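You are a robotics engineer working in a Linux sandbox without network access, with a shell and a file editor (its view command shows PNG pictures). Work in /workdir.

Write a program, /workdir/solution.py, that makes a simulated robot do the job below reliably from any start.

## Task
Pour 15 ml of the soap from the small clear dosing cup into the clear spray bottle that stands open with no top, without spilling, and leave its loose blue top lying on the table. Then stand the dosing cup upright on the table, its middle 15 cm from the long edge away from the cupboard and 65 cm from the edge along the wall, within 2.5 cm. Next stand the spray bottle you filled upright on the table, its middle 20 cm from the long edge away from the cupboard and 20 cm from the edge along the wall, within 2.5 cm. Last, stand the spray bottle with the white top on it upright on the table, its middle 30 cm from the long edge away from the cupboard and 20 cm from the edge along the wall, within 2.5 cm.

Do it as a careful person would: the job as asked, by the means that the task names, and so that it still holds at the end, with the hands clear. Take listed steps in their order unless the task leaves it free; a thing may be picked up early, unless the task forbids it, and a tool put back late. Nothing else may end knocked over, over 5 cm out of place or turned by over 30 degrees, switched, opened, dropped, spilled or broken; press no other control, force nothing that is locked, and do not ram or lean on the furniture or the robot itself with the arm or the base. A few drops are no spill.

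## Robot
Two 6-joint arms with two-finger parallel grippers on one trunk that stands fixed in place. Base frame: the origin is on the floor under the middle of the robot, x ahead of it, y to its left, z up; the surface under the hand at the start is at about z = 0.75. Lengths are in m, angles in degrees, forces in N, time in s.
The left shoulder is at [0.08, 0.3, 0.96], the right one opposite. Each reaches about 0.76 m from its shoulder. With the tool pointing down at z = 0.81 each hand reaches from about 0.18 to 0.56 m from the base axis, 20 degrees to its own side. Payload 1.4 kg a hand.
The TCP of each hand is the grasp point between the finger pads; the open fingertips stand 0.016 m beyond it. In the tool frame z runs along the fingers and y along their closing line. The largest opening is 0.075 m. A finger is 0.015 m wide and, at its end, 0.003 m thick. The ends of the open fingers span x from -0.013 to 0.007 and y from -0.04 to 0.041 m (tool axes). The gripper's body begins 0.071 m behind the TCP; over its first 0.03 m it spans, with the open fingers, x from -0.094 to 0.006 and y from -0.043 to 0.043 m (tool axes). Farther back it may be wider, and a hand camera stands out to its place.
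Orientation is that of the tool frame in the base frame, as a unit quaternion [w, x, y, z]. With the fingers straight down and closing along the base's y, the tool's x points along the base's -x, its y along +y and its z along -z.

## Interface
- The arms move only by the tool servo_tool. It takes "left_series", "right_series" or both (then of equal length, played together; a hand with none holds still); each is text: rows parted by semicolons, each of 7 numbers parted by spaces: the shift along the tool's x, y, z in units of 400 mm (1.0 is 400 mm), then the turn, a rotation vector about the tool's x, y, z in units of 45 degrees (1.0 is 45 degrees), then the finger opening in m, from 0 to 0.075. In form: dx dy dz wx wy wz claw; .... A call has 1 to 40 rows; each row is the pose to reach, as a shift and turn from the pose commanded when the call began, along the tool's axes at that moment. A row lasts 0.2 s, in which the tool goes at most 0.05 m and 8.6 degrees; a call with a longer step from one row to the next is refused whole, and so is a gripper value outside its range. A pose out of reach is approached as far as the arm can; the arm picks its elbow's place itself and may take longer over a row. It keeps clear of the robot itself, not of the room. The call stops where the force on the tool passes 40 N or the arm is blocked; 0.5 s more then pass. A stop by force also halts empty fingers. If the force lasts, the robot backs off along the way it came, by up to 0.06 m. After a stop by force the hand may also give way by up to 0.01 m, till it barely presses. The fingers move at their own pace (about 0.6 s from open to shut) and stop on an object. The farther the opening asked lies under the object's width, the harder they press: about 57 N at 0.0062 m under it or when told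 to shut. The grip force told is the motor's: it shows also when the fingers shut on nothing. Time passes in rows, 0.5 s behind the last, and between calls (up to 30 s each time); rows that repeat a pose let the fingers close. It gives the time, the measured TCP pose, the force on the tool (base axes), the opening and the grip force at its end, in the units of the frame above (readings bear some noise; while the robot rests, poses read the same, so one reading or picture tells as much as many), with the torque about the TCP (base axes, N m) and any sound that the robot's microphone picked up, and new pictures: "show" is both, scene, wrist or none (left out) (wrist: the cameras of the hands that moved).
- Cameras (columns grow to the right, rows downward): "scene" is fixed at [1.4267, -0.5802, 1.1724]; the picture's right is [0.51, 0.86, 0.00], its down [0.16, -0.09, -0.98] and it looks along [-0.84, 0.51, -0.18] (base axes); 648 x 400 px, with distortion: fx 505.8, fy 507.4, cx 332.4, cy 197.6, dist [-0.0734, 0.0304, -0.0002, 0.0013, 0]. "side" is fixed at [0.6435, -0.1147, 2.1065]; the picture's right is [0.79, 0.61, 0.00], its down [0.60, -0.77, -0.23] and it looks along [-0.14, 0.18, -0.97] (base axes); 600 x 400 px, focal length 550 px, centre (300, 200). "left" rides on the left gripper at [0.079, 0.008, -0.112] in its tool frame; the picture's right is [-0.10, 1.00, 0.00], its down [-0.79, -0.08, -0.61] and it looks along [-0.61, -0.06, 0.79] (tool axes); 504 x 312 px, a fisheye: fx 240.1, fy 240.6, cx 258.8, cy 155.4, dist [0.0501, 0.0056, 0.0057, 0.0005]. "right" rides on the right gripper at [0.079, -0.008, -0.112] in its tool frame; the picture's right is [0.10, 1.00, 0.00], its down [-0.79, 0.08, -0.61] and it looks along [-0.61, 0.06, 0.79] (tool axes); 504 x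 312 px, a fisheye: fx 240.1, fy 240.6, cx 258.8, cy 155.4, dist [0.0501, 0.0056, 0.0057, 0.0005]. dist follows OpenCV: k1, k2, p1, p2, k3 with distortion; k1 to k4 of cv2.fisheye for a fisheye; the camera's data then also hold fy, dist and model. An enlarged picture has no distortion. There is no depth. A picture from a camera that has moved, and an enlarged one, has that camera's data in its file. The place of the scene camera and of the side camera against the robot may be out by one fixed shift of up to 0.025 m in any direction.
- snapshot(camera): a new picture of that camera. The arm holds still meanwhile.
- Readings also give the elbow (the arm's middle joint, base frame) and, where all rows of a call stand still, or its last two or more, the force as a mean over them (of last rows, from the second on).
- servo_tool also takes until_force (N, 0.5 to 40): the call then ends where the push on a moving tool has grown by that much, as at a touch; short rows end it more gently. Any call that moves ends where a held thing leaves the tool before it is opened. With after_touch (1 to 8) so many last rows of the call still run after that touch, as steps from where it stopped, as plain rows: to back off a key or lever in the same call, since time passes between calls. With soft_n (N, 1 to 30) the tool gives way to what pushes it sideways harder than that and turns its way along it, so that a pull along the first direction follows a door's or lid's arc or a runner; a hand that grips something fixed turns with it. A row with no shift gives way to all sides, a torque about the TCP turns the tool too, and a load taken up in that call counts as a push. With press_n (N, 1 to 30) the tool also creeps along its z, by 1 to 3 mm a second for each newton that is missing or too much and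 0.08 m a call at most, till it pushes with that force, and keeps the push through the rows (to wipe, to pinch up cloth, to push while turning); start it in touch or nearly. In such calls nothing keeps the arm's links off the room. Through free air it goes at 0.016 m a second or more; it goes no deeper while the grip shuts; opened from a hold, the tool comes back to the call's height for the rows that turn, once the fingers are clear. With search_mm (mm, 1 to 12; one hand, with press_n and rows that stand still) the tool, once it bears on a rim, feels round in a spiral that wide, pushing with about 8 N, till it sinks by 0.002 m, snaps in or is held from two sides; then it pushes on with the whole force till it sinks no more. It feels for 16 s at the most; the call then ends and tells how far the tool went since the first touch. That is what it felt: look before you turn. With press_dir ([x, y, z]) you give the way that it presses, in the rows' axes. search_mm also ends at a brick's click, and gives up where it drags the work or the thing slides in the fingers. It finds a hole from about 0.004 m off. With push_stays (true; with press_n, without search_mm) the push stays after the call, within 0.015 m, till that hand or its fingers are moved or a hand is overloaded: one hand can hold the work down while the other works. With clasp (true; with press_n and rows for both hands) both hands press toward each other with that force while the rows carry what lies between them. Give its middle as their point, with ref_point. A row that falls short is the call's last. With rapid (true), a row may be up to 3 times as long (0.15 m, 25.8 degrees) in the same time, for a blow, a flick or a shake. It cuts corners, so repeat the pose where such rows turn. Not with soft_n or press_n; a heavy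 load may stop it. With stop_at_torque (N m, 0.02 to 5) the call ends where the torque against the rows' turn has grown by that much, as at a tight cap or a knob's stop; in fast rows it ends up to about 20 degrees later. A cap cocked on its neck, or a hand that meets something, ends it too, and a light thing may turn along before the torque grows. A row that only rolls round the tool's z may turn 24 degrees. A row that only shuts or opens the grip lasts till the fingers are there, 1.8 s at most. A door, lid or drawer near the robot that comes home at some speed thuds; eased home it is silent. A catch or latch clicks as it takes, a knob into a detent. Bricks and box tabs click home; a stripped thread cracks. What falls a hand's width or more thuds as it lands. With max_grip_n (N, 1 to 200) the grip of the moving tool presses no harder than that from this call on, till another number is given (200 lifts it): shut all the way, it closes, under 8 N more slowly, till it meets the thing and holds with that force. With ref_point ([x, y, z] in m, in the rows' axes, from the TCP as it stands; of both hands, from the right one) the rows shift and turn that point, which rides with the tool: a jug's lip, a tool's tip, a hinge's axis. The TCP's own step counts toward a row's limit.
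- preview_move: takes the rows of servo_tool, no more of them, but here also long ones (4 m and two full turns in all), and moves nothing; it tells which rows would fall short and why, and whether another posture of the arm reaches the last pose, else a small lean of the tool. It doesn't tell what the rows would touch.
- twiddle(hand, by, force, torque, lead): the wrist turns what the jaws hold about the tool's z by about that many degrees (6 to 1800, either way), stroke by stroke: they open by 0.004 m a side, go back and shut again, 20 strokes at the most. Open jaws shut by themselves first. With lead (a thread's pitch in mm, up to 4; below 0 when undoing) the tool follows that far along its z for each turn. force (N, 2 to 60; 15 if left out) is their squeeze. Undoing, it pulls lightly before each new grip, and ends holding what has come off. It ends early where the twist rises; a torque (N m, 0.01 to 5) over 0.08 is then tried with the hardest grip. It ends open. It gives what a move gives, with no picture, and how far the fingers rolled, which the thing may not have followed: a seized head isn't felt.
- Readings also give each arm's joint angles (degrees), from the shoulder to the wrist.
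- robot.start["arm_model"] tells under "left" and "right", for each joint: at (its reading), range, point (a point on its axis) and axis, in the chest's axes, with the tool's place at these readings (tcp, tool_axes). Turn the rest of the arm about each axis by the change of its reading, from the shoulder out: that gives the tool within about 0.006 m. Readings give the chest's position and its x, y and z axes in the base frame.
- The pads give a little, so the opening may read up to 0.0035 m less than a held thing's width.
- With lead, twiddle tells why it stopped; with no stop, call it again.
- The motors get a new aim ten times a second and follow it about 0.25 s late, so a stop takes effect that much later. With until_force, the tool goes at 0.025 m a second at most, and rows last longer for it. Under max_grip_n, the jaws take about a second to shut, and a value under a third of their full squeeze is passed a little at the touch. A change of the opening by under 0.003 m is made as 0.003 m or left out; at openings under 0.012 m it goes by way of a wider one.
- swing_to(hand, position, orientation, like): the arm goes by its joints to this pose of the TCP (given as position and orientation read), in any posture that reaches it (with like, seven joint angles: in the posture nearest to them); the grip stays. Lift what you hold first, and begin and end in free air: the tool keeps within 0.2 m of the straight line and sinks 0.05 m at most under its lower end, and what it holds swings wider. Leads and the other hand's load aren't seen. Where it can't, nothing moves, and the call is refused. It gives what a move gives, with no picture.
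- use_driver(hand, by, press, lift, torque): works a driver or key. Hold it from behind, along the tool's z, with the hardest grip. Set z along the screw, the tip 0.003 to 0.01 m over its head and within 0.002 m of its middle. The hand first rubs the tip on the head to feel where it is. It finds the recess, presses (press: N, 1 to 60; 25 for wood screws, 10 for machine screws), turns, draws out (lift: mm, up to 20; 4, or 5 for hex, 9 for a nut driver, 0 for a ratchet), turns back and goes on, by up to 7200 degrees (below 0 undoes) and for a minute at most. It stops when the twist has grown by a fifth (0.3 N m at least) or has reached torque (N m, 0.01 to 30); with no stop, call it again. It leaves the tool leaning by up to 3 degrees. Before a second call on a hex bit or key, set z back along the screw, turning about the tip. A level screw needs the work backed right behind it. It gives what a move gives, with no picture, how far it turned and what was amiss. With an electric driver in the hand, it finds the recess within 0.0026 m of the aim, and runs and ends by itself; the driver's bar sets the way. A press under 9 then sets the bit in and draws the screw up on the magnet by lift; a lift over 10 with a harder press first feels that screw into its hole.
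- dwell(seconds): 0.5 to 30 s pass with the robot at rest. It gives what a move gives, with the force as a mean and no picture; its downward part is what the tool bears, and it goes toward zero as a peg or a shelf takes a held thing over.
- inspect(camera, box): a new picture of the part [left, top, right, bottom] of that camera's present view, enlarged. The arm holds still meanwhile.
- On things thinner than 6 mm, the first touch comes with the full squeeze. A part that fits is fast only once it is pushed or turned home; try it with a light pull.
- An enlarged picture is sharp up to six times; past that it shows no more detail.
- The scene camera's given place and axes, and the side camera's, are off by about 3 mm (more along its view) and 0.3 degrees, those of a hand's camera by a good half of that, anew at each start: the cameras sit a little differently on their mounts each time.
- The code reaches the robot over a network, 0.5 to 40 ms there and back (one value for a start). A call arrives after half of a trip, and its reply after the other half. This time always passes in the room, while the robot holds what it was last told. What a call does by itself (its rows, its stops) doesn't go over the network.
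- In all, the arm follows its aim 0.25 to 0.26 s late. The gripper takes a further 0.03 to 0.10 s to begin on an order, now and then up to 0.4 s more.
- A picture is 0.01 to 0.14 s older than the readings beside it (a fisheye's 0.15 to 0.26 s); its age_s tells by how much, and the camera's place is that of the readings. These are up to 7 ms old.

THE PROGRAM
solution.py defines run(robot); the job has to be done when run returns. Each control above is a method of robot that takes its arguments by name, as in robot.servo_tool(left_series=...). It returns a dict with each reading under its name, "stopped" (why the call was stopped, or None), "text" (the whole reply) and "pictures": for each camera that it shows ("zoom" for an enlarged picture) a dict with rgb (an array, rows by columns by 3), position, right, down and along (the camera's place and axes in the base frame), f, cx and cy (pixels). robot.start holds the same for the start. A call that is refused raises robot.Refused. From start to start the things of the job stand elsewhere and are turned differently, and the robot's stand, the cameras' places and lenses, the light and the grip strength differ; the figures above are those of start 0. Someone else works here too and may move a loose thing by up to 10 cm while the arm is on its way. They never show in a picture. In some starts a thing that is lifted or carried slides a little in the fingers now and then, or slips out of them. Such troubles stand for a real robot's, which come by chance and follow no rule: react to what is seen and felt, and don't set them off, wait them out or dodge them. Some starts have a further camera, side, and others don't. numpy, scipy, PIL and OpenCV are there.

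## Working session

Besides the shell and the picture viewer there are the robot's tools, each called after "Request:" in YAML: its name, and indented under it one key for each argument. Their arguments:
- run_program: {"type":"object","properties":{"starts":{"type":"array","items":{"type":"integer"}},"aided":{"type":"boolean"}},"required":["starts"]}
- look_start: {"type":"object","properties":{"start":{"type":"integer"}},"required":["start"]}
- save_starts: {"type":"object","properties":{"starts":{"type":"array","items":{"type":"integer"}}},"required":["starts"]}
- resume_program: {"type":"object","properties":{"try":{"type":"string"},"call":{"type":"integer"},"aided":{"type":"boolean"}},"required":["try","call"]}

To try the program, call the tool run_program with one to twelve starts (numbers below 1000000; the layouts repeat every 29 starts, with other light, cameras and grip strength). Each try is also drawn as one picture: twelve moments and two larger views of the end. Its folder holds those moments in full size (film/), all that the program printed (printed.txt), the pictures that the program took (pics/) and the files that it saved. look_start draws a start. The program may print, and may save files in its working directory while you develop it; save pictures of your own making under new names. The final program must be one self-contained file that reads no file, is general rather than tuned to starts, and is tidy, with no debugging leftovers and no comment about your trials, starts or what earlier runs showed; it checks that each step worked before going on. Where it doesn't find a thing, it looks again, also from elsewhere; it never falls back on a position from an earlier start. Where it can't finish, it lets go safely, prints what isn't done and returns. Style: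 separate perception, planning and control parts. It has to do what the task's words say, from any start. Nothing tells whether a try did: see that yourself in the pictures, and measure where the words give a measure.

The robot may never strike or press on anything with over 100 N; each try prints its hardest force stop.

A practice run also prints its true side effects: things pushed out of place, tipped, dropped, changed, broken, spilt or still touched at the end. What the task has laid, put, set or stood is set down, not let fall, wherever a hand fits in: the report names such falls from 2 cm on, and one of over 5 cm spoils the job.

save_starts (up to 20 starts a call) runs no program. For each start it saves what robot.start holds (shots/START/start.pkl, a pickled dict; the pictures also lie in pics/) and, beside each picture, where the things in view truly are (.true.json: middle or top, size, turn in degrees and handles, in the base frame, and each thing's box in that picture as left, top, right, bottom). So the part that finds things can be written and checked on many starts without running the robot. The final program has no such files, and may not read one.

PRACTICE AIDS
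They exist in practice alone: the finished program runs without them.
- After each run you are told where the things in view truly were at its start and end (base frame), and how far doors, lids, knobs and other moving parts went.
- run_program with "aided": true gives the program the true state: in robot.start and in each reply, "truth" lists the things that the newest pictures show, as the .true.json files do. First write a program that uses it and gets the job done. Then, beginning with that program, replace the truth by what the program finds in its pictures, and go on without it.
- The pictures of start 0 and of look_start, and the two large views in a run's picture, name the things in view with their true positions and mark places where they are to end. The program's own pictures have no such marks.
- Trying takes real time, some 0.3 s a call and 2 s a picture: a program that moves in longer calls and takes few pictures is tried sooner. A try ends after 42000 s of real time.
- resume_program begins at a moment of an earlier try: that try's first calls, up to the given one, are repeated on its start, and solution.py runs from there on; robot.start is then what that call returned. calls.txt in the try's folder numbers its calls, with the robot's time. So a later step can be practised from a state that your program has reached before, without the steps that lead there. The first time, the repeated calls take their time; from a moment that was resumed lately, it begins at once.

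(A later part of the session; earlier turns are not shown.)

```bash
cd /workdir && cat dev/build.sh && wc -l src/*.py && cat src/2_models.py src/4_planning.py
```

```text
#!/bin/bash
# build.sh [final|noside]
cd /workdir; cat src/*.py > solution.py
[ "$1" = final ] && exit
echo "_NO_SIDE = $([ "$1" = noside ] && echo True || echo False)" >> solution.py; cat dev/trace.py >> solution.py
python3 -c "import solution" && rm -rf __pycache__
  116 src/1_geometry.py
  172 src/2_models.py
  466 src/3_perception.py
  235 src/4_planning.py
  374 src/5_control.py
   94 src/6_job.py
 1457 total
# ---------------------------------------------------------------------------------------------------
# Models of the things and of the robot
# ---------------------------------------------------------------------------------------------------

def revolve(profile):
    """Circles of 60 points about the z axis, one for each (radius, height)."""
    r, z = np.transpose(profile)[:, :, None]
    a = np.linspace(0, 2 * np.pi, 60, endpoint=False)
    return np.stack([r * np.cos(a), r * np.sin(a), z + 0 * a], -1)


def arc(r, z, wide, high, start, stop):
    a = np.linspace(start, stop, 7) * DEG
    return list(zip(r + wide * np.cos(a), z + high * np.sin(a)))


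class Shape:
    """A round vessel, given in mm: its outline, the circles that show as edges, and how it is held.

    A thick clear wall shows an edge at each of its faces, which lie so far outside the outline.
    """

    def __init__(self, name, outline, rings, grip_height, grip_force, wall=0.8, floor=1.1, faces=(0,)):
        self.name, self.grip_force = name, grip_force
        self.grip_height, self.wall, self.floor = grip_height / 1000, wall / 1000, floor / 1000
        self.outline, self.rings, self.faces = (np.array(mm) / 1000 for mm in (outline, rings, faces))
        self.radius, self.height = self.outline.max(0)
        self.middle = UP * self.height / 2
        self.width = 2 * self.radius_at(self.grip_height)
        points, normals = [], []
        for a, b in zip(self.outline, self.outline[1:]):
            count = int(norm(b - a) / 0.002)
            for t in np.linspace(0, 1, count + 1) if count > 1 else [0.5]:
                points.append(a + t * (b - a))
                normals.append(unit(b - a)[::-1] * [1, -1])
        self.surface = np.concatenate([revolve(points), revolve(normals)], -1)

    def radius_at(self, z):
        return np.interp(z, self.outline[1:, 1], self.outline[1:, 0], 0, 0)

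    def bore_at(self, z):
        return self.radius_at(np.maximum(z, self.floor)) - self.wall

    def volume_at(self, level):
        z = np.linspace(self.floor, max(level, self.floor), 200)
        return 1e6 * np.pi * np.mean(self.bore_at(z) ** 2) * np.ptp(z)

    def hull(self, T, margin):
        """Points round the thing at T, a margin away from it."""
        r = self.radius + margin
        return apply(T, revolve([(r, -margin), (r, self.height + margin)])[:, ::5].reshape(-1, 3))

    def spheres(self, T):
        """Spheres (x, y, z, radius) that stand in for the thing at T."""
        z = np.linspace(0.018, self.height - 0.7 * self.radius_at(self.height), 9)
        return np.column_stack([apply(T, UP * z[:, None]), self.radius_at(z) + 0.001])

    def contour(self, T, eye):
        """Points on the edges that the thing at T shows to the eye, and the edges' normals."""
        eye = apply(inv(T), eye)
        surface = self.surface
        facing = (surface[..., 3:] * (eye - surface[..., :3])).sum(-1)
        parts = []
        for a, b, fa, fb in ((surface[:-1], surface[1:], facing[:-1], facing[1:]),
                             (surface, np.roll(surface, 1, 1), facing, np.roll(facing, 1, 1))):
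            i = fa * fb < 0
            parts.append(a[i] + (b[i] - a[i]) * (fa[i] / (fa[i] - fb[i]))[:, None])
        edge = np.vstack(parts)
        ahead = edge[:, None, :3] + unit(eye - edge[:, None, :3]) * np.arange(0.004, 0.06, 0.004)[:, None]
        depth = self.radius_at(ahead[..., 2]) - norm(ahead[..., :2])
        X, N = np.hsplit(edge[depth.max(1) < 0.0005], 2)
        parts = [np.hstack([X + offset * unit(N), N]) for offset in self.faces]
        rings = np.vstack([self.rings, self.outline[1]]) if eye[2] < 0 else self.rings
        for (r, _), ring in zip(rings, revolve(rings)):
            ring = ring[::2 if r < 0.012 else 1]
            parts.append(np.hstack([ring, np.cross(np.cross(UP, ring), ring - eye)]))
        edge = np.vstack(parts)
        return apply(T, edge[:, :3]), unit(edge[:, 3:]) @ T[:3, :3].T


CUP = Shape('dosing cup', [(0, 0), (19.3, 0), (24.7, 48)], [(24.6, 48)],
            grip_height=31, grip_force=7, wall=0.55, floor=0.8)
OPEN_BOTTLE = Shape('open spray bottle',
                    [(0, 0), *arc(16.5, 3.6, 3.6, 3.6, -90, 0), *arc(10.1, 81, 10, 9.7, 0, 90), (10.1, 105.5)],
                    [(9.8, 105.5), (7.5, 105.5), (16.6, 1.1), (10.2, 91.3)],
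                    grip_height=58, grip_force=12, faces=(0.2, -0.6))
CAPPED_BOTTLE = Shape('spray bottle with the white top',
                      [(0, 0), *arc(13.1, 3.6, 3.6, 3.6, -90, 0), *arc(9.9, 66, 6.8, 9.3, 0, 70),
                       (12, 75), (12, 93), (10.3, 94), (10.1, 117.3)],
                      [(10.1, 117.3)], grip_height=52, grip_force=12)
SHAPES = (CUP, OPEN_BOTTLE, CAPPED_BOTTLE)

DOSE = 15.0
MENISCUS = 0.0012  # soap climbs a wall by so much
GOALS = {CUP: (0.15, 0.65), OPEN_BOTTLE: (0.20, 0.20), CAPPED_BOTTLE: (0.30, 0.20)}  # from long edge, from wall

MAX_OPENING = 0.075
WRIST = np.array([-0.044, 0.0, -0.166])  # in the tool frame


class ArmModel:
    """Kinematics of an arm: a swing about the vertical, three parallel joints and a wrist of two."""

    def __init__(self, start, side):
        model = start['arm_model'][side]
        chest = pose(start['chest position'], np.transpose(start['chest axes']))
        turning = norm(np.array(model['axis'])) > 0
        self.rest = np.array(model['at'])[turning] * DEG
        self.low, self.high = np.array(model['range'])[turning].T * DEG
        self.points = apply(chest, np.array(model['point'])[turning])
        self.axes = unit(np.array(model['axis'])[turning] @ chest[:3, :3].T)
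        self.rest_tool = chest @ pose(model['tcp'], rot(rotvec(np.transpose(model['tool_axes']))))
        self.wrist = self.points[5] + self.axes[5] * ((self.points[4] - self.points[5]) @ self.axes[5])
        self.inward = -np.sign(self.points[0, 1])

    def turn(self, joint, angle):
        return turn_about(self.points[joint], np.multiply.outer(angle, self.axes[joint]))

    def tool(self, q):
        T = self.rest_tool
        for joint in reversed(range(6)):
            T = self.turn(joint, q[..., joint] - self.rest[joint]) @ T
        return T

    def spheres(self, q):
        """Spheres along the links."""
        T, points = np.eye(4), []
        for joint in range(4):
            points.append(apply(T, self.points[joint]))
            T = T @ self.turn(joint, q[joint] - self.rest[joint])
        centres = np.linspace(points, [*points[1:], apply(T, self.wrist)], 8).reshape(-1, 3)
        return np.column_stack([centres, np.full(len(centres), 0.038)])

    def joints(self, T):
        """Joint angles for tool poses, with the elbow up; not a number where out of reach."""
        P, A, n = self.points, self.axes, self.axes[1]
        M = T @ inv(self.rest_tool)
        swing = angle_about(A[0], self.wrist - P[0], apply(M, self.wrist) - P[0])
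        M = self.turn(0, -swing) @ M
        pointing = M[..., :3, :3] @ A[5]
        yaw = np.sign(n @ np.cross(A[4], A[5])) * (np.arcsin(np.clip(pointing @ n, -1, 1)) - np.arcsin(A[5] @ n))
        yawed = self.turn(4, yaw)[..., :3, :3]
        pitch = angle_about(n, yawed @ A[5], pointing)
        pitched = self.turn(3, pitch)[..., :3, :3]
        roll = angle_about(A[5], A[4], inv(pitched @ yawed) @ M[..., :3, :3] @ A[4])
        span = apply(M, self.wrist) - pitched @ (self.wrist - P[3]) - P[1]
        upper, fore = P[2] - P[1], P[3] - P[2]
        bend = (norm(span) ** 2 - upper @ upper - fore @ fore) / (2 * norm(upper) * norm(fore))
        elbow = np.arccos(np.clip(bend, -1, 1)) - angle_about(n, upper, fore)
        shoulder = angle_about(n, upper + self.turn(2, elbow)[..., :3, :3] @ fore, span)
        q = self.rest + np.stack([swing, shoulder, elbow, pitch - shoulder - elbow, yaw, roll], -1)
        return np.where(np.abs(bend)[..., None] <= 1, q, np.nan)


def hand_spheres(opening):
    """Spheres in the tool frame that cover fingers, body, camera and wrist."""
    fingers = [(x, side * (opening / 2 + y), z, r) for side in (-1, 1) for x, y, z, r in (
        (0, 0.001, 0.011, 0.007), (0.001, 0.003, -0.003, 0.007), (0, 0.007, -0.018, 0.009),
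        (0, 0.012, -0.035, 0.01), (0, 0.018, -0.052, 0.011), (0, 0.022, -0.07, 0.012),
        (-0.016, 0.001, -0.006, 0.006), (-0.028, 0.001, -0.021, 0.006), (-0.044, 0.002, -0.036, 0.007),
        (-0.064, 0.002, -0.05, 0.008), (-0.084, 0.002, -0.061, 0.009), (-0.014, 0.004, -0.02, 0.008),
        (-0.022, 0.006, -0.037, 0.011), (-0.042, 0.004, -0.054, 0.012), (-0.018, 0.01, -0.057, 0.012))]
    body = [(x, y, -0.086, 0.017) for x in (-0.079, -0.056, -0.032, -0.009) for y in (-0.034, -0.012, 0.012, 0.034)]
    body += [(0.001, y, -0.076, 0.009) for y in np.linspace(-0.032, 0.032, 9)]
    camera = [(0.077, 0, -0.118, 0.022), (0.04, 0, -0.125, 0.012), (0.01, 0, -0.13, 0.012)]
    return np.array(fingers + body + camera + [(-0.044, 0, -0.12, 0.035), (*WRIST, 0.055)])


def carried(T, spheres):
    return np.column_stack([apply(T, spheres[:, :3]), spheres[:, 3]])


# ---------------------------------------------------------------------------------------------------
# Planning
# ---------------------------------------------------------------------------------------------------

LIP = np.array([CUP.radius, 0.0, CUP.height])  # in the frame of a cup that pours along its x
CURL = 0.006  # soap curls back under the lip by so much
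CLING = 8 * DEG  # soap needs so much more tilt to run off than to reach the lip
GAP = 0.014  # between the cup's wall and the bottle's rim
EASY = 0.5  # a plan that costs more is worth moving a thing for

Plan = namedtuple('Plan', 'cost choice')
NO_PLAN = Plan(np.inf, None)


def cheapest(plans):
    return min([NO_PLAN, *plans], key=lambda plan: plan.cost)


def chosen(plan, purpose):
    if plan.cost == np.inf:
        raise Trouble(f'there is no clear way to {purpose}')
    return plan.choice


def penalty(margin, comfort):
    """Nothing for a comfortable margin, 1 for none, and infinite beyond."""
    return np.where(margin >= 0, np.maximum(1 - margin / comfort, 0) ** 2, np.inf)


def strain(arm, way):
    """The cost of a way of the hand for bringing joints near their limits or the elbow near straight."""
    q, model = arm.joints(way), arm.model
    margins = np.minimum((q - model.low) / DEG - [5, 5, 24, 5, 8, 10], (model.high - q) / DEG - [5, 5, 8, 5, 8, 10])
    return penalty(margins.min(-2), np.array([10, 10, 25, 15, 40, 12])).sum(-1)


def opening_for(shape):
    return min(2 * shape.radius + 0.026, MAX_OPENING)


def hand_axes(heading, pitch):
    """The tool's axes with level jaws, pointing along the heading and down by the pitch."""
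    return rot(UP * heading) @ rot([0, np.pi / 2 + pitch, 0])


def hold_for(shape, pitch):
    """The thing's pose in the tool frame when it is taken from the side."""
    return inv(pose(UP * shape.grip_height, hand_axes(0, pitch)))


def clearance(shape, hold):
    """How far the open hand stays above the table when the thing that it holds stands there."""
    spheres = carried(inv(hold), hand_spheres(opening_for(shape)))
    return np.min(spheres[:, 2] - spheres[:, 3])


def for_standing(shape, hold):
    """The hold to reckon with in standing a thing.

    If it has slid so far that the hand would meet the table first, it may lean a little and stay just above.
    """
    holds = {lean: turn_about(hold[:3, 3], [0, lean * DEG, 0]) @ hold for lean in range(-4, 5)}
    lacks = {lean: max(0.003 - clearance(shape, T), 0) for lean, T in holds.items()}
    lean = min(holds, key=lambda lean: lacks[lean] + 0.001 * abs(lean))
    return holds[lean] @ pose(-UP * lacks[lean])


def approach(hand):
    """The way to a grasp: over the table with the thing in the hand camera's view, before it, and at it."""
    heading = heading_of(hand[:3, 2])
    over = np.r_[hand[:2, 3], TABLE_Z + 0.17] - 0.09 * direction(heading)
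    return [pose(over, hand_axes(heading, 55 * DEG)), hand @ pose([0, 0, -0.065]), hand]


def lookout(model, turn=4 * DEG, distance=0.26):
    """A pose close to the arm's base and above the things, from which the hand's camera overlooks them."""
    place = np.r_[model.points[0, :2], TABLE_Z + 0.21] + distance * direction(model.inward * turn)
    return pose(place, hand_axes(model.inward * 30 * DEG, 40 * DEG))


def retreat(arm):
    """Waypoints to the arm's lookout: backward from between the things as far as needed, and up."""
    home = lookout(arm.model)
    for distance in (0.05, 0.1) if arm.pose[2, 3] < TABLE_Z + 0.12 else ():
        back = arm.pose @ pose([0, 0, -distance])
        waypoints = [back, raised(back, TABLE_Z + 0.19), home]
        if np.isfinite(arm.joints(through(waypoints, 0.02, 5 * DEG))).all():
            return waypoints
    return [raised(arm.pose, TABLE_Z + 0.16), home]


class Pour(namedtuple('Pour', 'bottle heading spin')):
    """A way to pour: toward the heading, with the hand turned by spin about the cup's axis."""

    def cup(self, tilt, gap):
        """The cup's pose at a tilt, with its wall the gap above the bottle's rim."""
        slope = np.pi / 2 - tilt - np.arctan2(CUP.radius - CUP.radius_at(0), CUP.height)
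        overhang = OPEN_BOTTLE.radius_at(OPEN_BOTTLE.height) + CURL
        height = OPEN_BOTTLE.height + gap + np.clip(overhang * np.tan(slope), 0, CUP.height)
        lip = apply(self.bottle, UP * height) + CURL * direction(self.heading)
        return pose(lip, rot(UP * self.heading) @ rot([0, tilt, 0])) @ pose(-LIP, rot(UP * self.spin))

    def sweep(self, tilts, gaps):
        """The cup's poses from one tilt and gap to another."""
        count = int(np.ptp(tilts) / (6 * DEG)) + 2
        return np.array([self.cup(*stage) for stage in zip(np.linspace(*tilts, count), np.linspace(*gaps, count))])

    @property
    def lip(self):
        return rot(UP * -self.spin) @ LIP


def brimming_tilt(amount):
    """The tilt at which this amount of soap stands level with the cup's lip."""
    step = 0.0004
    x, z = np.meshgrid(np.arange(-CUP.radius, CUP.radius, step), np.arange(CUP.floor + step / 2, CUP.height, step))
    cells = 2e6 * step ** 2 * np.sqrt(np.maximum(CUP.bore_at(z) ** 2 - x ** 2, 0)).ravel()
    tilts = np.arctan2(CUP.height - z, CUP.bore_at(CUP.height) - x).ravel()
    order = np.argsort(-tilts)
    return np.interp(max(amount, 0.1), cells[order].cumsum(), tilts[order])


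class Planner:
    """Weighs the arms' moves among things that stand at the given poses."""

    def __init__(self, room, poses):
        self.room, self.poses = room, poses
        self.things = {shape: shape.spheres(T) for shape, T in poses.items()}

    def supposing(self, shape, place):
        return Planner(self.room, {**self.poses, shape: pose(place)})

    def without(self, shape):
        return Planner(self.room, {other: T for other, T in self.poses.items() if other is not shape})

    def crowding(self, arm, way, spheres, comfort, target=None):
        """The cost of taking the spheres along the way for coming near the wall, the other hand or a thing."""
        centres, radii = apply(way, spheres[:, :3]).reshape(-1, 3), np.tile(spheres[:, 3], len(way))
        cost = penalty(np.min(-apply(inv(self.room.table), centres)[:, 1] - radii), 0.05)
        obstacles = {**self.things, **{other: other.parked for other in self.room.arms if other is not arm}}
        for obstacle, others in obstacles.items():
            gap = np.min(cdist(centres, others[:, :3]) - others[:, 3] - radii[:, None])
            cost += penalty(gap - 0.002, 0.005 if obstacle is target else comfort)
        clutter = self.room.clutter
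        near = ((clutter > centres.min(0) - 0.05) & (clutter < centres.max(0) + 0.05)).all(1)
        return cost + min(penalty(np.min(cdist(centres, clutter[near]) - radii[:, None], initial=1), 0.02), 3)

    def stand(self, arm, shape, place, hold):
        """The hand's pose at a thing that stands at the place, such that it gets there and away."""
        hands = pose(place, rot(UP * np.arange(0, 360, 8)[:, None] * DEG)) @ inv(hold)
        there, spheres, plans = self.supposing(shape, place), hand_spheres(opening_for(shape)), []
        for hand in hands[strain(arm, hands[:, None]) < np.inf]:
            way = through(approach(hand), 0.02, np.pi)
            slant = 1 - np.cos(heading_of(hand[:3, 2]) - heading_of(place - arm.model.points[0]))
            plans.append(Plan(strain(arm, way) + there.crowding(arm, way, spheres, 0.025, shape) + 0.2 * slant, hand))
        return cheapest(plans)

    def put(self, arm, shape, place, hold):
        cost, hand = self.stand(arm, shape, place, hold)
        return Plan(cost + self.without(shape).crowding(arm, pose([place]), shape.spheres(np.eye(4)), 0.02), hand)

    def route(self, arm, goal):
        """Waypoints for carrying the arm's load to the goal, as direct and as low as the things allow."""
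        start, spheres = arm.pose, np.vstack([hand_spheres(arm.width), arm.load.spheres(arm.hold)])
        turn = rotvec(goal[:3, :3] @ start[:3, :3].T)
        middle = pose((start[:3, 3] + goal[:3, 3]) / 2, rot(turn / 2) @ start[:3, :3])
        aside = direction(heading_of(goal[:3, 3] - start[:3, 3]) + np.pi / 2)
        plans = []
        for lift, detour in itertools.product(np.arange(0, 0.19, 0.03), np.arange(-0.15, 0.16, 0.05)):
            level = min(start[2, 3], goal[2, 3]) + lift
            waypoints = [raised(T, level) for T in (start, pose(aside * detour) @ middle, goal)] + [goal]
            way = through([start, *waypoints], 0.012, 5 * DEG)
            far = np.minimum(norm(way[:, :2, 3] - start[:2, 3]), norm(way[:, :2, 3] - goal[:2, 3])) > 0.03
            cost = min(self.crowding(arm, way, spheres, 0.015), 10) + 4 * lift + abs(detour)
            cost += 2 * self.crowding(arm, way[far], spheres, 0.04) if far.any() else 0
            if np.isfinite(arm.joints(way)).all():
                plans.append(Plan(cost + min(strain(arm, way), 5), waypoints))
        return cheapest(plans)

    def pouring(self, arm, hold, pour, first, last):
        """The cost of one way to pour, given the brimming tilts before and after."""
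        running = pour.sweep((first, last + CLING + 3 * DEG), (GAP, GAP)) @ inv(hold)
        way = np.concatenate([pour.sweep((0, first), (0.03, 0.03)) @ inv(hold), running])
        cost = strain(arm, way) + self.crowding(arm, way, hand_spheres(CUP.width), 0.02, OPEN_BOTTLE)
        cost += self.without(OPEN_BOTTLE).crowding(arm, way, CUP.spheres(hold), 0.02)
        # The wrist's play tips over where its yaw passes the middle, which must not happen over the bottle.
        return cost + penalty(np.abs(arm.joints(running)[:, 4] - np.pi / 2).min(), 12 * DEG)

    def pour(self, arm, hold, first, last):
        bottle, plans = self.poses[OPEN_BOTTLE], []
        outward, inward = heading_of(bottle[:3, 3] - arm.model.points[0]), arm.model.inward
        for across, spin in itertools.product(range(55, 116, 10), (25, 35, 45)):
            pour = Pour(bottle, outward + inward * across * DEG, -inward * spin * DEG)
            cost = self.pouring(arm, hold, pour, first, last)
            plans.append(Plan(cost + ((across - 85) / 100) ** 2 + ((spin - 37) / 60) ** 2, pour))
        return cheapest(plans)

    def grasp(self, shape, use):
        """The arm and the hand's pose for taking a thing; use tells what a hold will then cost the arm."""
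        plans = []
        for arm, pitch in itertools.product(self.room.arms, range(25, 51, 5)):
            hold = hold_for(shape, pitch * DEG)
            cost, hand = self.stand(arm, shape, self.poses[shape][:3, 3], hold)
            cost += penalty(clearance(shape, hold), 0.015) + ((pitch - 39) / 30) ** 2
            if cost < np.inf:
                plans.append(Plan(cost + use(arm, hold), (arm, hand)))
        return cheapest(plans)

    def carry(self, shape, place):
        return self.grasp(shape, lambda arm, hold: self.put(arm, shape, place, hold).cost)

    def dosing(self, first, last):
        """The grasp of the cup for pouring and for standing it at its goal afterwards."""
        rest, goal = self.without(CUP), self.room.place(*GOALS[CUP])
        return self.grasp(CUP, lambda arm, hold: rest.pour(arm, hold, first, last).cost
                          + min(rest.put(arm, CUP, goal, hold).cost, 2))

    def spots(self, near):
        """Places in the middle of the table where a thing may stand for a while, the nearest first."""
        grid = itertools.product(np.arange(0.08, 0.33, 0.06), np.arange(0.33, 0.72, 0.06))
        return sorted((self.room.place(*where) for where in grid), key=lambda spot: norm(spot - near))

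    def rearrangement(self, shapes, step):
        """Which thing to stand where, so that the step (a function of a planner) becomes easy."""
        plans = []
        for shape in shapes:
            for spot in self.spots(self.poses[shape][:3, 3]):
                cost = step(self.supposing(shape, spot)).cost
                if cost < cheapest(plans).cost:
                    plans.append(Plan(cost + self.carry(shape, spot).cost / 3, (shape, spot)))
                if cheapest(plans).cost < EASY / 2:
                    return cheapest(plans)
        return cheapest(plans)
```

```bash
cd /workdir && cat src/5_control.py
```

```text
# ---------------------------------------------------------------------------------------------------
# Control
# ---------------------------------------------------------------------------------------------------

CARRY_HEIGHT = 0.03
ARMS_APART = 0.022  # the robot lets its hands come no closer


def errors(shift=0.0, turn=0.0, slide=0.0, swivel=0.0):
    """The covariance of a hand's shift and turn, and of its load's slide and swivel between the pads."""
    return np.diag(np.repeat([shift, turn, slide, swivel], [3, 3, 2, 1]) ** 2)


UNKNOWN = errors(0.015, 3 * DEG)  # how far off a hand may be before it has seen anything
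PLAY = errors(0.005, 2 * DEG)  # how far it may jump by the play in its joints
SLIP = errors(slide=0.008, swivel=10 * DEG)
CREEP = errors(slide=0.002, swivel=2.5 * DEG)  # a slip too small to notice

Clue = namedtuple('Clue', 'score surprise effect doubt')


def fuse(doubt, clues):
    """Estimate the errors as a Kalman filter does, leaving out the clues that contradict better ones.

    Gives the weight of the clues that agree, the errors, and the doubt that remains.
    """
    support, error = 0, np.zeros(len(doubt))
    for score, surprise, H, noise in sorted(clues, key=lambda clue: -clue.score):
        rest, weights = surprise - H @ error, inv(H @ doubt @ H.T + noise)
        if rest @ weights @ rest < 30:
            gain = doubt @ H.T @ weights
            support, error, doubt = support + score - 0.5, error + gain @ rest, doubt - gain @ H @ doubt
    return support, error, doubt


class Arm:
    """One arm, moved and read in the room frame."""

    def __init__(self, robot, side):
        self.robot, self.side = robot, side
        self.model = ArmModel(robot.start, side)
        self.note(robot.start)
        self.command, self.opening = self.reading, MAX_OPENING
        self.friction, self.sag = np.array([0.2, 0.65, 0.35, 0.35, 0.42, 0.27]) * DEG, np.zeros(6)
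        self.forget()
        self.camera = Camera(robot, side, self)
        self.parked = carried(lookout(self.model), hand_spheres(MAX_OPENING)) + [0, 0, 0, ARMS_APART]

    def forget(self):
        """Start afresh, with an empty hand that is taken to be where it is read."""
        self.shift, self.twist, self.doubt = np.eye(4), np.eye(4), UNKNOWN
        self.load = self.hold = self.seen_hold = None  # the load's pose in the tool frame: reckoned, and last seen

    def note(self, reply):
        R = Rotation.from_quat(np.roll(reply[f'{self.side}_orientation'], -1)).as_matrix()
        self.reading, self.width = pose(reply[f'{self.side}_position'], R), reply[f'{self.side}_gripper_width']

    @property
    def pose(self):
        return self.shift @ self.reading @ self.twist

    @property
    def load_pose(self):
        return self.pose @ self.hold

    @property
    def holding(self):
        return self.load is not None and self.opening == 0 and self.width > 0.01

    @property
    def spheres(self):
        links = self.model.spheres(np.nan_to_num(self.model.joints(self.reading)))
        return np.vstack([carried(self.shift, links), carried(self.pose, hand_spheres(self.width))])

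    def joints(self, T):
        return self.model.joints(inv(self.shift) @ T @ inv(self.twist))

    def leverage(self, point):
        """How the errors of the hand and of its hold shift and turn a thing at the point."""
        tcp, (x, jaws, z), wrist = self.pose[:3, 3], self.pose[:3, :3].T, apply(self.pose, WRIST)
        H = np.eye(6, 9)
        H[:3, 3:] = np.transpose([*np.cross(np.eye(3), point - wrist), x, z, np.cross(jaws, point - tcp)])
        H[3:, 8] = jaws
        return H

    def slack(self, point):
        """How far from its place a thing at the point may show to the hand's camera."""
        H = self.leverage(point)[:3, :6]
        return 2 * np.sqrt(np.linalg.eigvalsh(H @ self.doubt[:6, :6] @ H.T)[-1])

    def clue(self, shape, expected, found, doubt=0, hand=0, hold=0):
        """What a fit tells of the errors of the hand and of its hold, which show in it with the given signs."""
        effect = self.leverage(apply(expected, shape.middle)) * np.repeat([hand, hold], [6, 3])
        return Clue(found.score, discrepancy(shape, expected, found), effect, found.doubt + doubt)

    def learn(self, clues):
        """Correct the hand's pose and its hold. Tells whether any of the clues was believable.

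        They are taken to have jumped only if that agrees with clearly more of what is seen.
        """
        steady, jumped = fuse(self.doubt, clues), fuse(self.doubt + PLAY + CREEP, clues)
        support, error, self.doubt = jumped if jumped[0] > steady[0] + 0.25 else steady
        seen = pose(error[:3]) @ turn_about(apply(self.pose, WRIST), error[3:6]) @ self.pose
        self.twist = turn_about(WRIST, rotvec(self.reading[:3, :3].T @ seen[:3, :3]))
        self.shift = pose(apply(seen, WRIST) - apply(self.reading, WRIST))
        if self.load:
            self.hold = pose([error[6], 0, error[7]], rot([0, error[8], 0])) @ self.hold
        return support > 0

    def play(self, commands, **options):
        commands = through([self.command, *commands], 0.045, 8 * DEG)
        for first in range(0, len(commands), 40):
            part = commands[first:first + 40]
            steps = inv(self.command) @ part
            rows = np.hstack([steps[:, :3, 3] / 0.4, rotvec(steps[:, :3, :3]) / (45 * DEG)])
            series = '; '.join(' '.join(f'{v:.6f}' for v in (*row, self.opening)) for row in rows)
            reply = self.robot.servo_tool(**{f'{self.side}_series': series}, **options)
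            self.note(reply)
            self.command = self.reading if reply['stopped'] else part[-1]
            if reply['stopped']:
                raise Trouble(f"the {self.side} arm was stopped: {reply['stopped']}")

    def follow(self, way, free=True):
        """Go through the poses, leading each joint by what its friction holds it back.

        A move through free air also serves to learn that lead better.
        """
        goals, change = self.joints(way), inv(self.pose) @ way[-1]
        if not np.isfinite(goals).all():
            raise Trouble(f'the {self.side} arm does not reach that far')
        length, turn = norm(change[:3, 3]), norm(rotvec(change[:3, :3]))
        self.doubt = self.doubt + errors(0.0002 + 0.02 * length + 0.002 * turn, 0.001 + 0.1 * length + 0.04 * turn)
        mark, sense, aims = self.model.joints(self.reading), np.zeros(6), []
        for q in goals:
            moving = np.abs(q - mark) > 0.1 * DEG
            sense, mark = np.where(moving, np.sign(q - mark), sense), np.where(moving, q, mark)
            aims.append(q + self.sag + sense * self.friction)
        self.play(self.model.tool(np.array(aims)))
        miss = np.nan_to_num(goals[-1] - self.model.joints(self.reading))
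        if free and np.abs(miss).max() > 2 * DEG:
            self.command = self.model.tool(aims[-1] - miss)
        elif free:
            lesson = 0.07 * np.clip(miss, -0.6 * DEG, 0.6 * DEG)
            self.sag, self.friction = self.sag + lesson * np.abs(sense), self.friction + lesson * sense

    def move(self, *waypoints, step=0.025, within=0.01):
        """Go through the waypoints, and make sure of the last."""
        goal = waypoints[-1]
        for attempt in range(4):
            self.follow(through([self.pose, *waypoints], step, 6 * DEG, eased=True))
            miss, waypoints = norm(goal[:3, 3] - self.pose[:3, 3]), [goal]
            if miss < within:
                return
            if attempt and miss > within + 0.007:
                raise Trouble(f'the {self.side} arm is held back')

    def grip(self, opening, **options):
        self.opening = opening
        self.play([self.command] * 4, **options)

    def wait(self, seconds):
        self.note(self.robot.dwell(seconds=seconds))


class Handler:
    """Takes up, carries and stands things, guided by the cameras."""

    def __init__(self, robot):
        self.arms = [Arm(robot, side) for side in ('right', 'left')]
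        self.room = Room(robot, self.arms)

    @property
    def planner(self):
        return Planner(self.room, self.room.poses)

    def other(self, arm):
        return self.arms[1 - self.arms.index(arm)]

    def view_load(self, arm):
        view = arm.holding and arm.camera.look(arm.load.hull(arm.load_pose, 0.025), self.room.blinds(arm.load))
        if not view:
            raise Trouble(f'the {arm.load.name} is not in the {arm.side} hand')
        return view

    def has_slipped(self, arm):
        """See whether the load has slid in the fingers, and take note of how it sits now."""
        shape, before = arm.load, arm.pose @ arm.seen_hold
        found = fit_held(self.view_load(arm), shape, before, arm.pose)
        slide = discrepancy(shape, before, found)
        if found.score > 0.45 and slide @ inv(found.doubt) @ slide < 16:
            return False
        arm.doubt = arm.doubt + SLIP
        if found.score > SEEN:
            arm.seen_hold = inv(arm.pose) @ found.pose
            found = found._replace(pose=align(before, found.pose) @ arm.load_pose)
            arm.learn([arm.clue(shape, arm.load_pose, found, scatter(0.002, 3 * DEG), hold=1)])
        return True

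    def take(self, shape, arm, hand):
        room = self.room
        over, near, _ = approach(hand)
        grasp = inv(room.poses[shape]) @ np.array([near, hand])
        arm.opening = MAX_OPENING
        arm.move(over)
        if max(room.update(arm).values(), default=0) > 0.01:
            raise Trouble('a thing has been moved')
        room.orient(self.other(arm), room.poses)
        near, hand = room.poses[shape] @ grasp
        for waypoints, within in (([near], 0.006), ([near, hand], 0.004), ([hand], 0.002)):
            if not arm.learn(room.sight(arm, shape)):
                raise Trouble(f'the {shape.name} is not where it was')
            arm.opening = opening_for(shape)
            arm.move(*waypoints, step=0.015, within=within)
        self.close_on(arm, shape)
        arm.move(pose(UP * CARRY_HEIGHT) @ arm.pose, step=0.008, within=0.007)
        self.has_slipped(arm)
        arm.learn(room.track(arm, room.onlookers(arm), 0.012))

    def close_on(self, arm, shape):
        facing = pose(0 * UP, rot(UP * heading_of(arm.pose[:3, 2])))
        arm.load, arm.hold = shape, inv(arm.pose) @ self.room.poses.pop(shape) @ facing
        arm.seen_hold, arm.doubt = arm.hold, np.pad(arm.doubt[:6, :6], (0, 3)) + CREEP
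        arm.grip(0, max_grip_n=shape.grip_force)
        found = refine(self.view_load(arm), shape, arm.load_pose, 0.0025, DEG)
        if found.score > SEEN:
            arm.hold = arm.seen_hold = inv(arm.pose) @ align(arm.load_pose, found.pose) @ arm.load_pose

    def travel(self, arm, hand):
        arm.move(*chosen(self.planner.route(arm, hand), f'carry the {arm.load.name}'))

    def put(self, arm, place):
        shape = arm.load
        self.has_slipped(arm)
        hand = chosen(self.planner.put(arm, shape, place, for_standing(shape, arm.hold)), f'stand the {shape.name}')
        self.travel(arm, pose(UP * CARRY_HEIGHT) @ hand)
        arm.doubt = arm.doubt + CREEP
        for look in range(4):
            if not self.has_slipped(arm) and look:
                break
            arm.learn(self.room.track(arm, self.room.onlookers(arm), 0.03))
            upright = align(arm.pose @ for_standing(shape, arm.hold), pose(place + UP * 0.007))
            arm.move(upright @ arm.pose, step=0.008, within=0.003)
        self.touch_down(arm)
        arm.grip(opening_for(shape))
        self.room.poses[shape], arm.load = pose(place), None
        self.park(arm)

    def touch_down(self, arm):
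        """Lower the load in small steps till it is seen to sink no more, but keep the hand off the table."""
        height, lowest = self.room.height_of(arm), max(0.002 - clearance(arm.load, arm.hold), -0.007)
        for _ in range(4):
            step = min(height - lowest, 0.005)
            if step < 0.0015:
                return
            arm.follow(between(arm.pose, pose(UP * -step) @ arm.pose, 0.002, DEG), free=False)
            before, height = height, self.room.height_of(arm)
            if before - height < 0.4 * step and height < 0.006:
                return

    def park(self, arm):
        arm.move(*retreat(arm))

    def let_go(self, arm):
        """Stand what the arm holds at a free place nearby, and take the hand away."""
        if arm.holding:
            below, planner = np.r_[arm.load_pose[:2, 3], TABLE_Z], self.planner
            hold = for_standing(arm.load, arm.hold)
            plans = [Plan(planner.put(arm, arm.load, spot, hold).cost + norm(spot - below), spot)
                     for spot in [below, *planner.spots(below)]]
            self.put(arm, chosen(cheapest(plans), f'stand the {arm.load.name}'))
        else:
            arm.grip(arm.opening or MAX_OPENING)
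            arm.forget()
            self.park(arm)

    def survey(self):
        """Clear the hands and find everything, with the hands' cameras if the fixed ones do not."""
        room = self.room
        for arm in self.arms:
            self.let_go(arm)
        room.survey()
        for post, arm in itertools.product([(), (42 * DEG, 0.33)], self.arms):
            if room.missing() or room.table is None:
                arm.move(lookout(arm.model, *post))
                room.search(arm)
                self.park(arm)
        if room.missing() or room.table is None:
            raise Trouble(f"the {room.missing()[0].name if room.missing() else 'table'} is not found standing")
        room.update()


class Doser:
    """Pours from the cup in an arm's hand, while the other cameras watch the lip and the level in the bottle."""

    def __init__(self, handler, arm):
        self.handler, self.room, self.arm = handler, handler.room, arm
        self.gauges = {}  # cameras that are centred on the bottle's mouth, with the bottle's pose as each shows it
        self.room.update(arm)
        mouth = UP * OPEN_BOTTLE.height
        self.room.orient(handler.other(arm), [OPEN_BOTTLE])
        for camera in self.room.onlookers(arm):
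            found = self.room.measure(camera, OPEN_BOTTLE, 0.006)
            if found:
                gauge = camera.centred(apply(found.pose, mouth), apply(self.room.poses[OPEN_BOTTLE], mouth))
                self.gauges[gauge] = gauge.pose @ inv(camera.pose) @ found.pose

    def bottle_stands(self):
        for gauge, bottle in self.gauges.items():
            found = self.room.measure(gauge, OPEN_BOTTLE, 0.006)
            if found and norm(np.cross(unit(bottle[:3, 3] - found.view.eye), (found.pose - bottle)[:3, 3])) < 0.004:
                return True
        return False

    def level(self, gauge):
        view = gauge.look(OPEN_BOTTLE.hull(self.gauges[gauge], 0.005))
        return soap_amount(view, OPEN_BOTTLE, self.gauges[gauge]) if view else 0.0

    def aim(self, pour, reach, slipped):
        """Correct the cup's pose against the bottle."""
        arm, room = self.arm, self.room
        if not self.bottle_stands():
            raise Trouble('the open spray bottle is not where it was')
        if not arm.learn(room.track(arm, self.gauges, reach) + room.sight(arm, OPEN_BOTTLE)):
            raise Trouble('the cup is not seen over the bottle')
        way = pour.sweep((55 * DEG, 80 * DEG), (GAP, GAP)) @ inv(arm.hold)
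        if slipped and self.handler.planner.crowding(arm, way, hand_spheres(arm.width), 0.02) == np.inf:
            raise Trouble('the cup has slid too far to pour')

    def tip(self, cups, turn):
        self.arm.follow(through([self.arm.pose, *cups @ inv(self.arm.hold)], 0.008, turn))

    def pour(self, first, last):
        """Pour the dose, given the cup's brimming tilts before and after. Gives the tilt reached.

        The cup is aimed before the soap runs, and then tilted steadily, since a stream that halts clogs the neck.
        The level in the bottle shows late, so it may end the pouring sooner but never prolongs it.
        """
        arm, handler = self.arm, self.handler
        pour = chosen(handler.planner.pour(arm, arm.hold, first, last), 'pour')
        levels = [gauge for gauge in self.gauges if not gauge.is_above(pour.bottle) and self.level(gauge) < DOSE - 2]
        back = pose(-0.02 * direction(pour.heading))  # from there the hand's camera sees the mouth
        handler.travel(arm, back @ pour.cup(0, 0.03) @ inv(arm.hold))
        handler.has_slipped(arm)
        tilt = first - 14 * DEG
        try:
            self.tip(back @ pour.sweep((0, tilt), (0.03, 0.03)), 3 * DEG)
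            self.aim(pour, 0.035, handler.has_slipped(arm))
            arm.move(back @ pour.cup(first - 4 * DEG, 0.02) @ inv(arm.hold), step=0.008)
            self.aim(pour, 0.012, handler.has_slipped(arm))
            tilt = first + DEG
            arm.move(pour.cup(tilt, GAP) @ inv(arm.hold), step=0.008, within=0.002)
            self.aim(pour, 0.01, handler.has_slipped(arm))
            for tilt in np.arange(last + CLING, tilt + DEG, -3 * DEG)[::-1]:
                self.tip(pour.cup(tilt, GAP)[None], 0.5 * DEG)
                if min(map(self.level, levels), default=0) > DOSE - 0.5:
                    break
                slipped = handler.has_slipped(arm)
                if slipped or tilt < first + CLING - DEG:
                    self.aim(pour, 0.01, slipped)
            arm.wait(1.5)
            return tilt_of(arm.load_pose)
        finally:
            if arm.holding:
                self.withdraw(pour, tilt)

    def withdraw(self, pour, tilt):
        """Let the last drop fall into the mouth, then lift the cup and bring it upright."""
        lip, less = apply(self.arm.load_pose, pour.lip), tilt - 15 * DEG
        cups = pour.sweep((tilt, less), (GAP, GAP + 0.003))
        self.tip(pose(lip - apply(cups[0], pour.lip)) @ cups[1:], 2 * DEG)
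        self.arm.wait(2)
        self.tip(pour.sweep((less, 0), (0.03, 0.03)), 4 * DEG)
```

```bash
cd /workdir && cat src/6_job.py
```

```text
# ---------------------------------------------------------------------------------------------------
# The job
# ---------------------------------------------------------------------------------------------------

class Job:
    """The task's steps. Each looks at how things stand first, so that it can be taken up again."""

    def __init__(self, robot):
        self.robot, self.handler = robot, Handler(robot)
        self.room, self.surveyed, self.placed = self.handler.room, False, []
        self.fill, self.steepest = 0.0, 0.0  # what the cup held at first, and how far it has been tilted

    def look(self):
        unseen = self.room.poses.keys() - self.room.update().keys()
        if unseen:
            raise Trouble(f'the {unseen.pop().name} is not where it was')

    def prepare(self, step, purpose):
        """Plan a step, after standing a thing elsewhere if the step would be awkward as things are."""
        plan = step(self.handler.planner)
        if plan.cost > EASY:
            loose = [shape for shape in (OPEN_BOTTLE, CUP, CAPPED_BOTTLE) if shape not in self.placed]
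            cost, choice = self.handler.planner.rearrangement(loose, step)
            if cost + EASY / 2 < plan.cost:
                self.carry(*choice, *self.handler.planner.carry(*choice).choice)
                plan = step(self.handler.planner)
        return chosen(plan, purpose)

    def carry(self, shape, place, arm, hand):
        self.handler.take(shape, arm, hand)
        self.handler.put(arm, place)
        self.look()

    def dose(self):
        """Pour till the bottle's level or the cup's shows the dose; the cup is stood at its goal to read them."""
        for _ in range(3):
            left = self.room.amount_in(CUP)
            self.fill = max(self.fill, left)
            lack = DOSE - (self.fill - left)
            if lack < 3 and min(lack, DOSE - 0.6 - self.room.amount_in(OPEN_BOTTLE)) < 1:
                return
            if left < 1:
                raise Trouble('no soap is seen in the cup')
            first = brimming_tilt(left)
            last = brimming_tilt(self.fill - DOSE) + np.clip(self.steepest - CLING - first, 0, 6 * DEG)
            arm, hand = self.prepare(lambda planner: planner.dosing(first, last), 'pour')
            self.handler.take(CUP, arm, hand)
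            self.steepest = Doser(self.handler, arm).pour(first, last)
            self.handler.put(arm, self.room.place(*GOALS[CUP]))
            self.look()
        raise Trouble('the bottle holds too little')

    def stand(self, shape):
        goal = self.room.place(*GOALS[shape])
        for tolerance in (0.014, 0.014, 0.018):
            if norm(self.room.poses[shape][:3, 3] - goal) < tolerance:
                self.placed.append(shape)
                return
            self.carry(shape, goal, *self.prepare(lambda planner: planner.carry(shape, goal), f'move the {shape.name}'))
        raise Trouble(f'the {shape.name} keeps missing its place')

    def attempt(self, step, *args):
        """Take a step, starting over with a new survey after trouble. Tells whether it got done."""
        for _ in range(6):
            try:
                if not self.surveyed:
                    self.handler.survey()
                    self.surveyed = True
                step(*args)
                return True
            except (Trouble, self.robot.Refused) as trouble:
                print(f'Starting over: {trouble}.')
                self.surveyed = False
        return False

    def give_up(self):
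        for arm in self.handler.arms:
            try:
                self.handler.let_go(arm)
            except (Trouble, self.robot.Refused) as trouble:
                print(f'The {arm.side} hand is not clear: {trouble}.')


def run(robot):
    job = Job(robot)
    steps = [(f'pouring {DOSE:.0f} ml into the open spray bottle', job.dose)]
    steps += [(f'standing the {shape.name} at its place', job.stand, shape) for shape in SHAPES]
    steps += steps[1:]  # things may have been moved meanwhile
    for number, (_, *step) in enumerate(steps):
        if not job.attempt(*step):
            job.give_up()
            print('Not done:', '; '.join(what for what, *_ in steps[number:max(number + 1, 4)]))
            return
    print('Done.')
```

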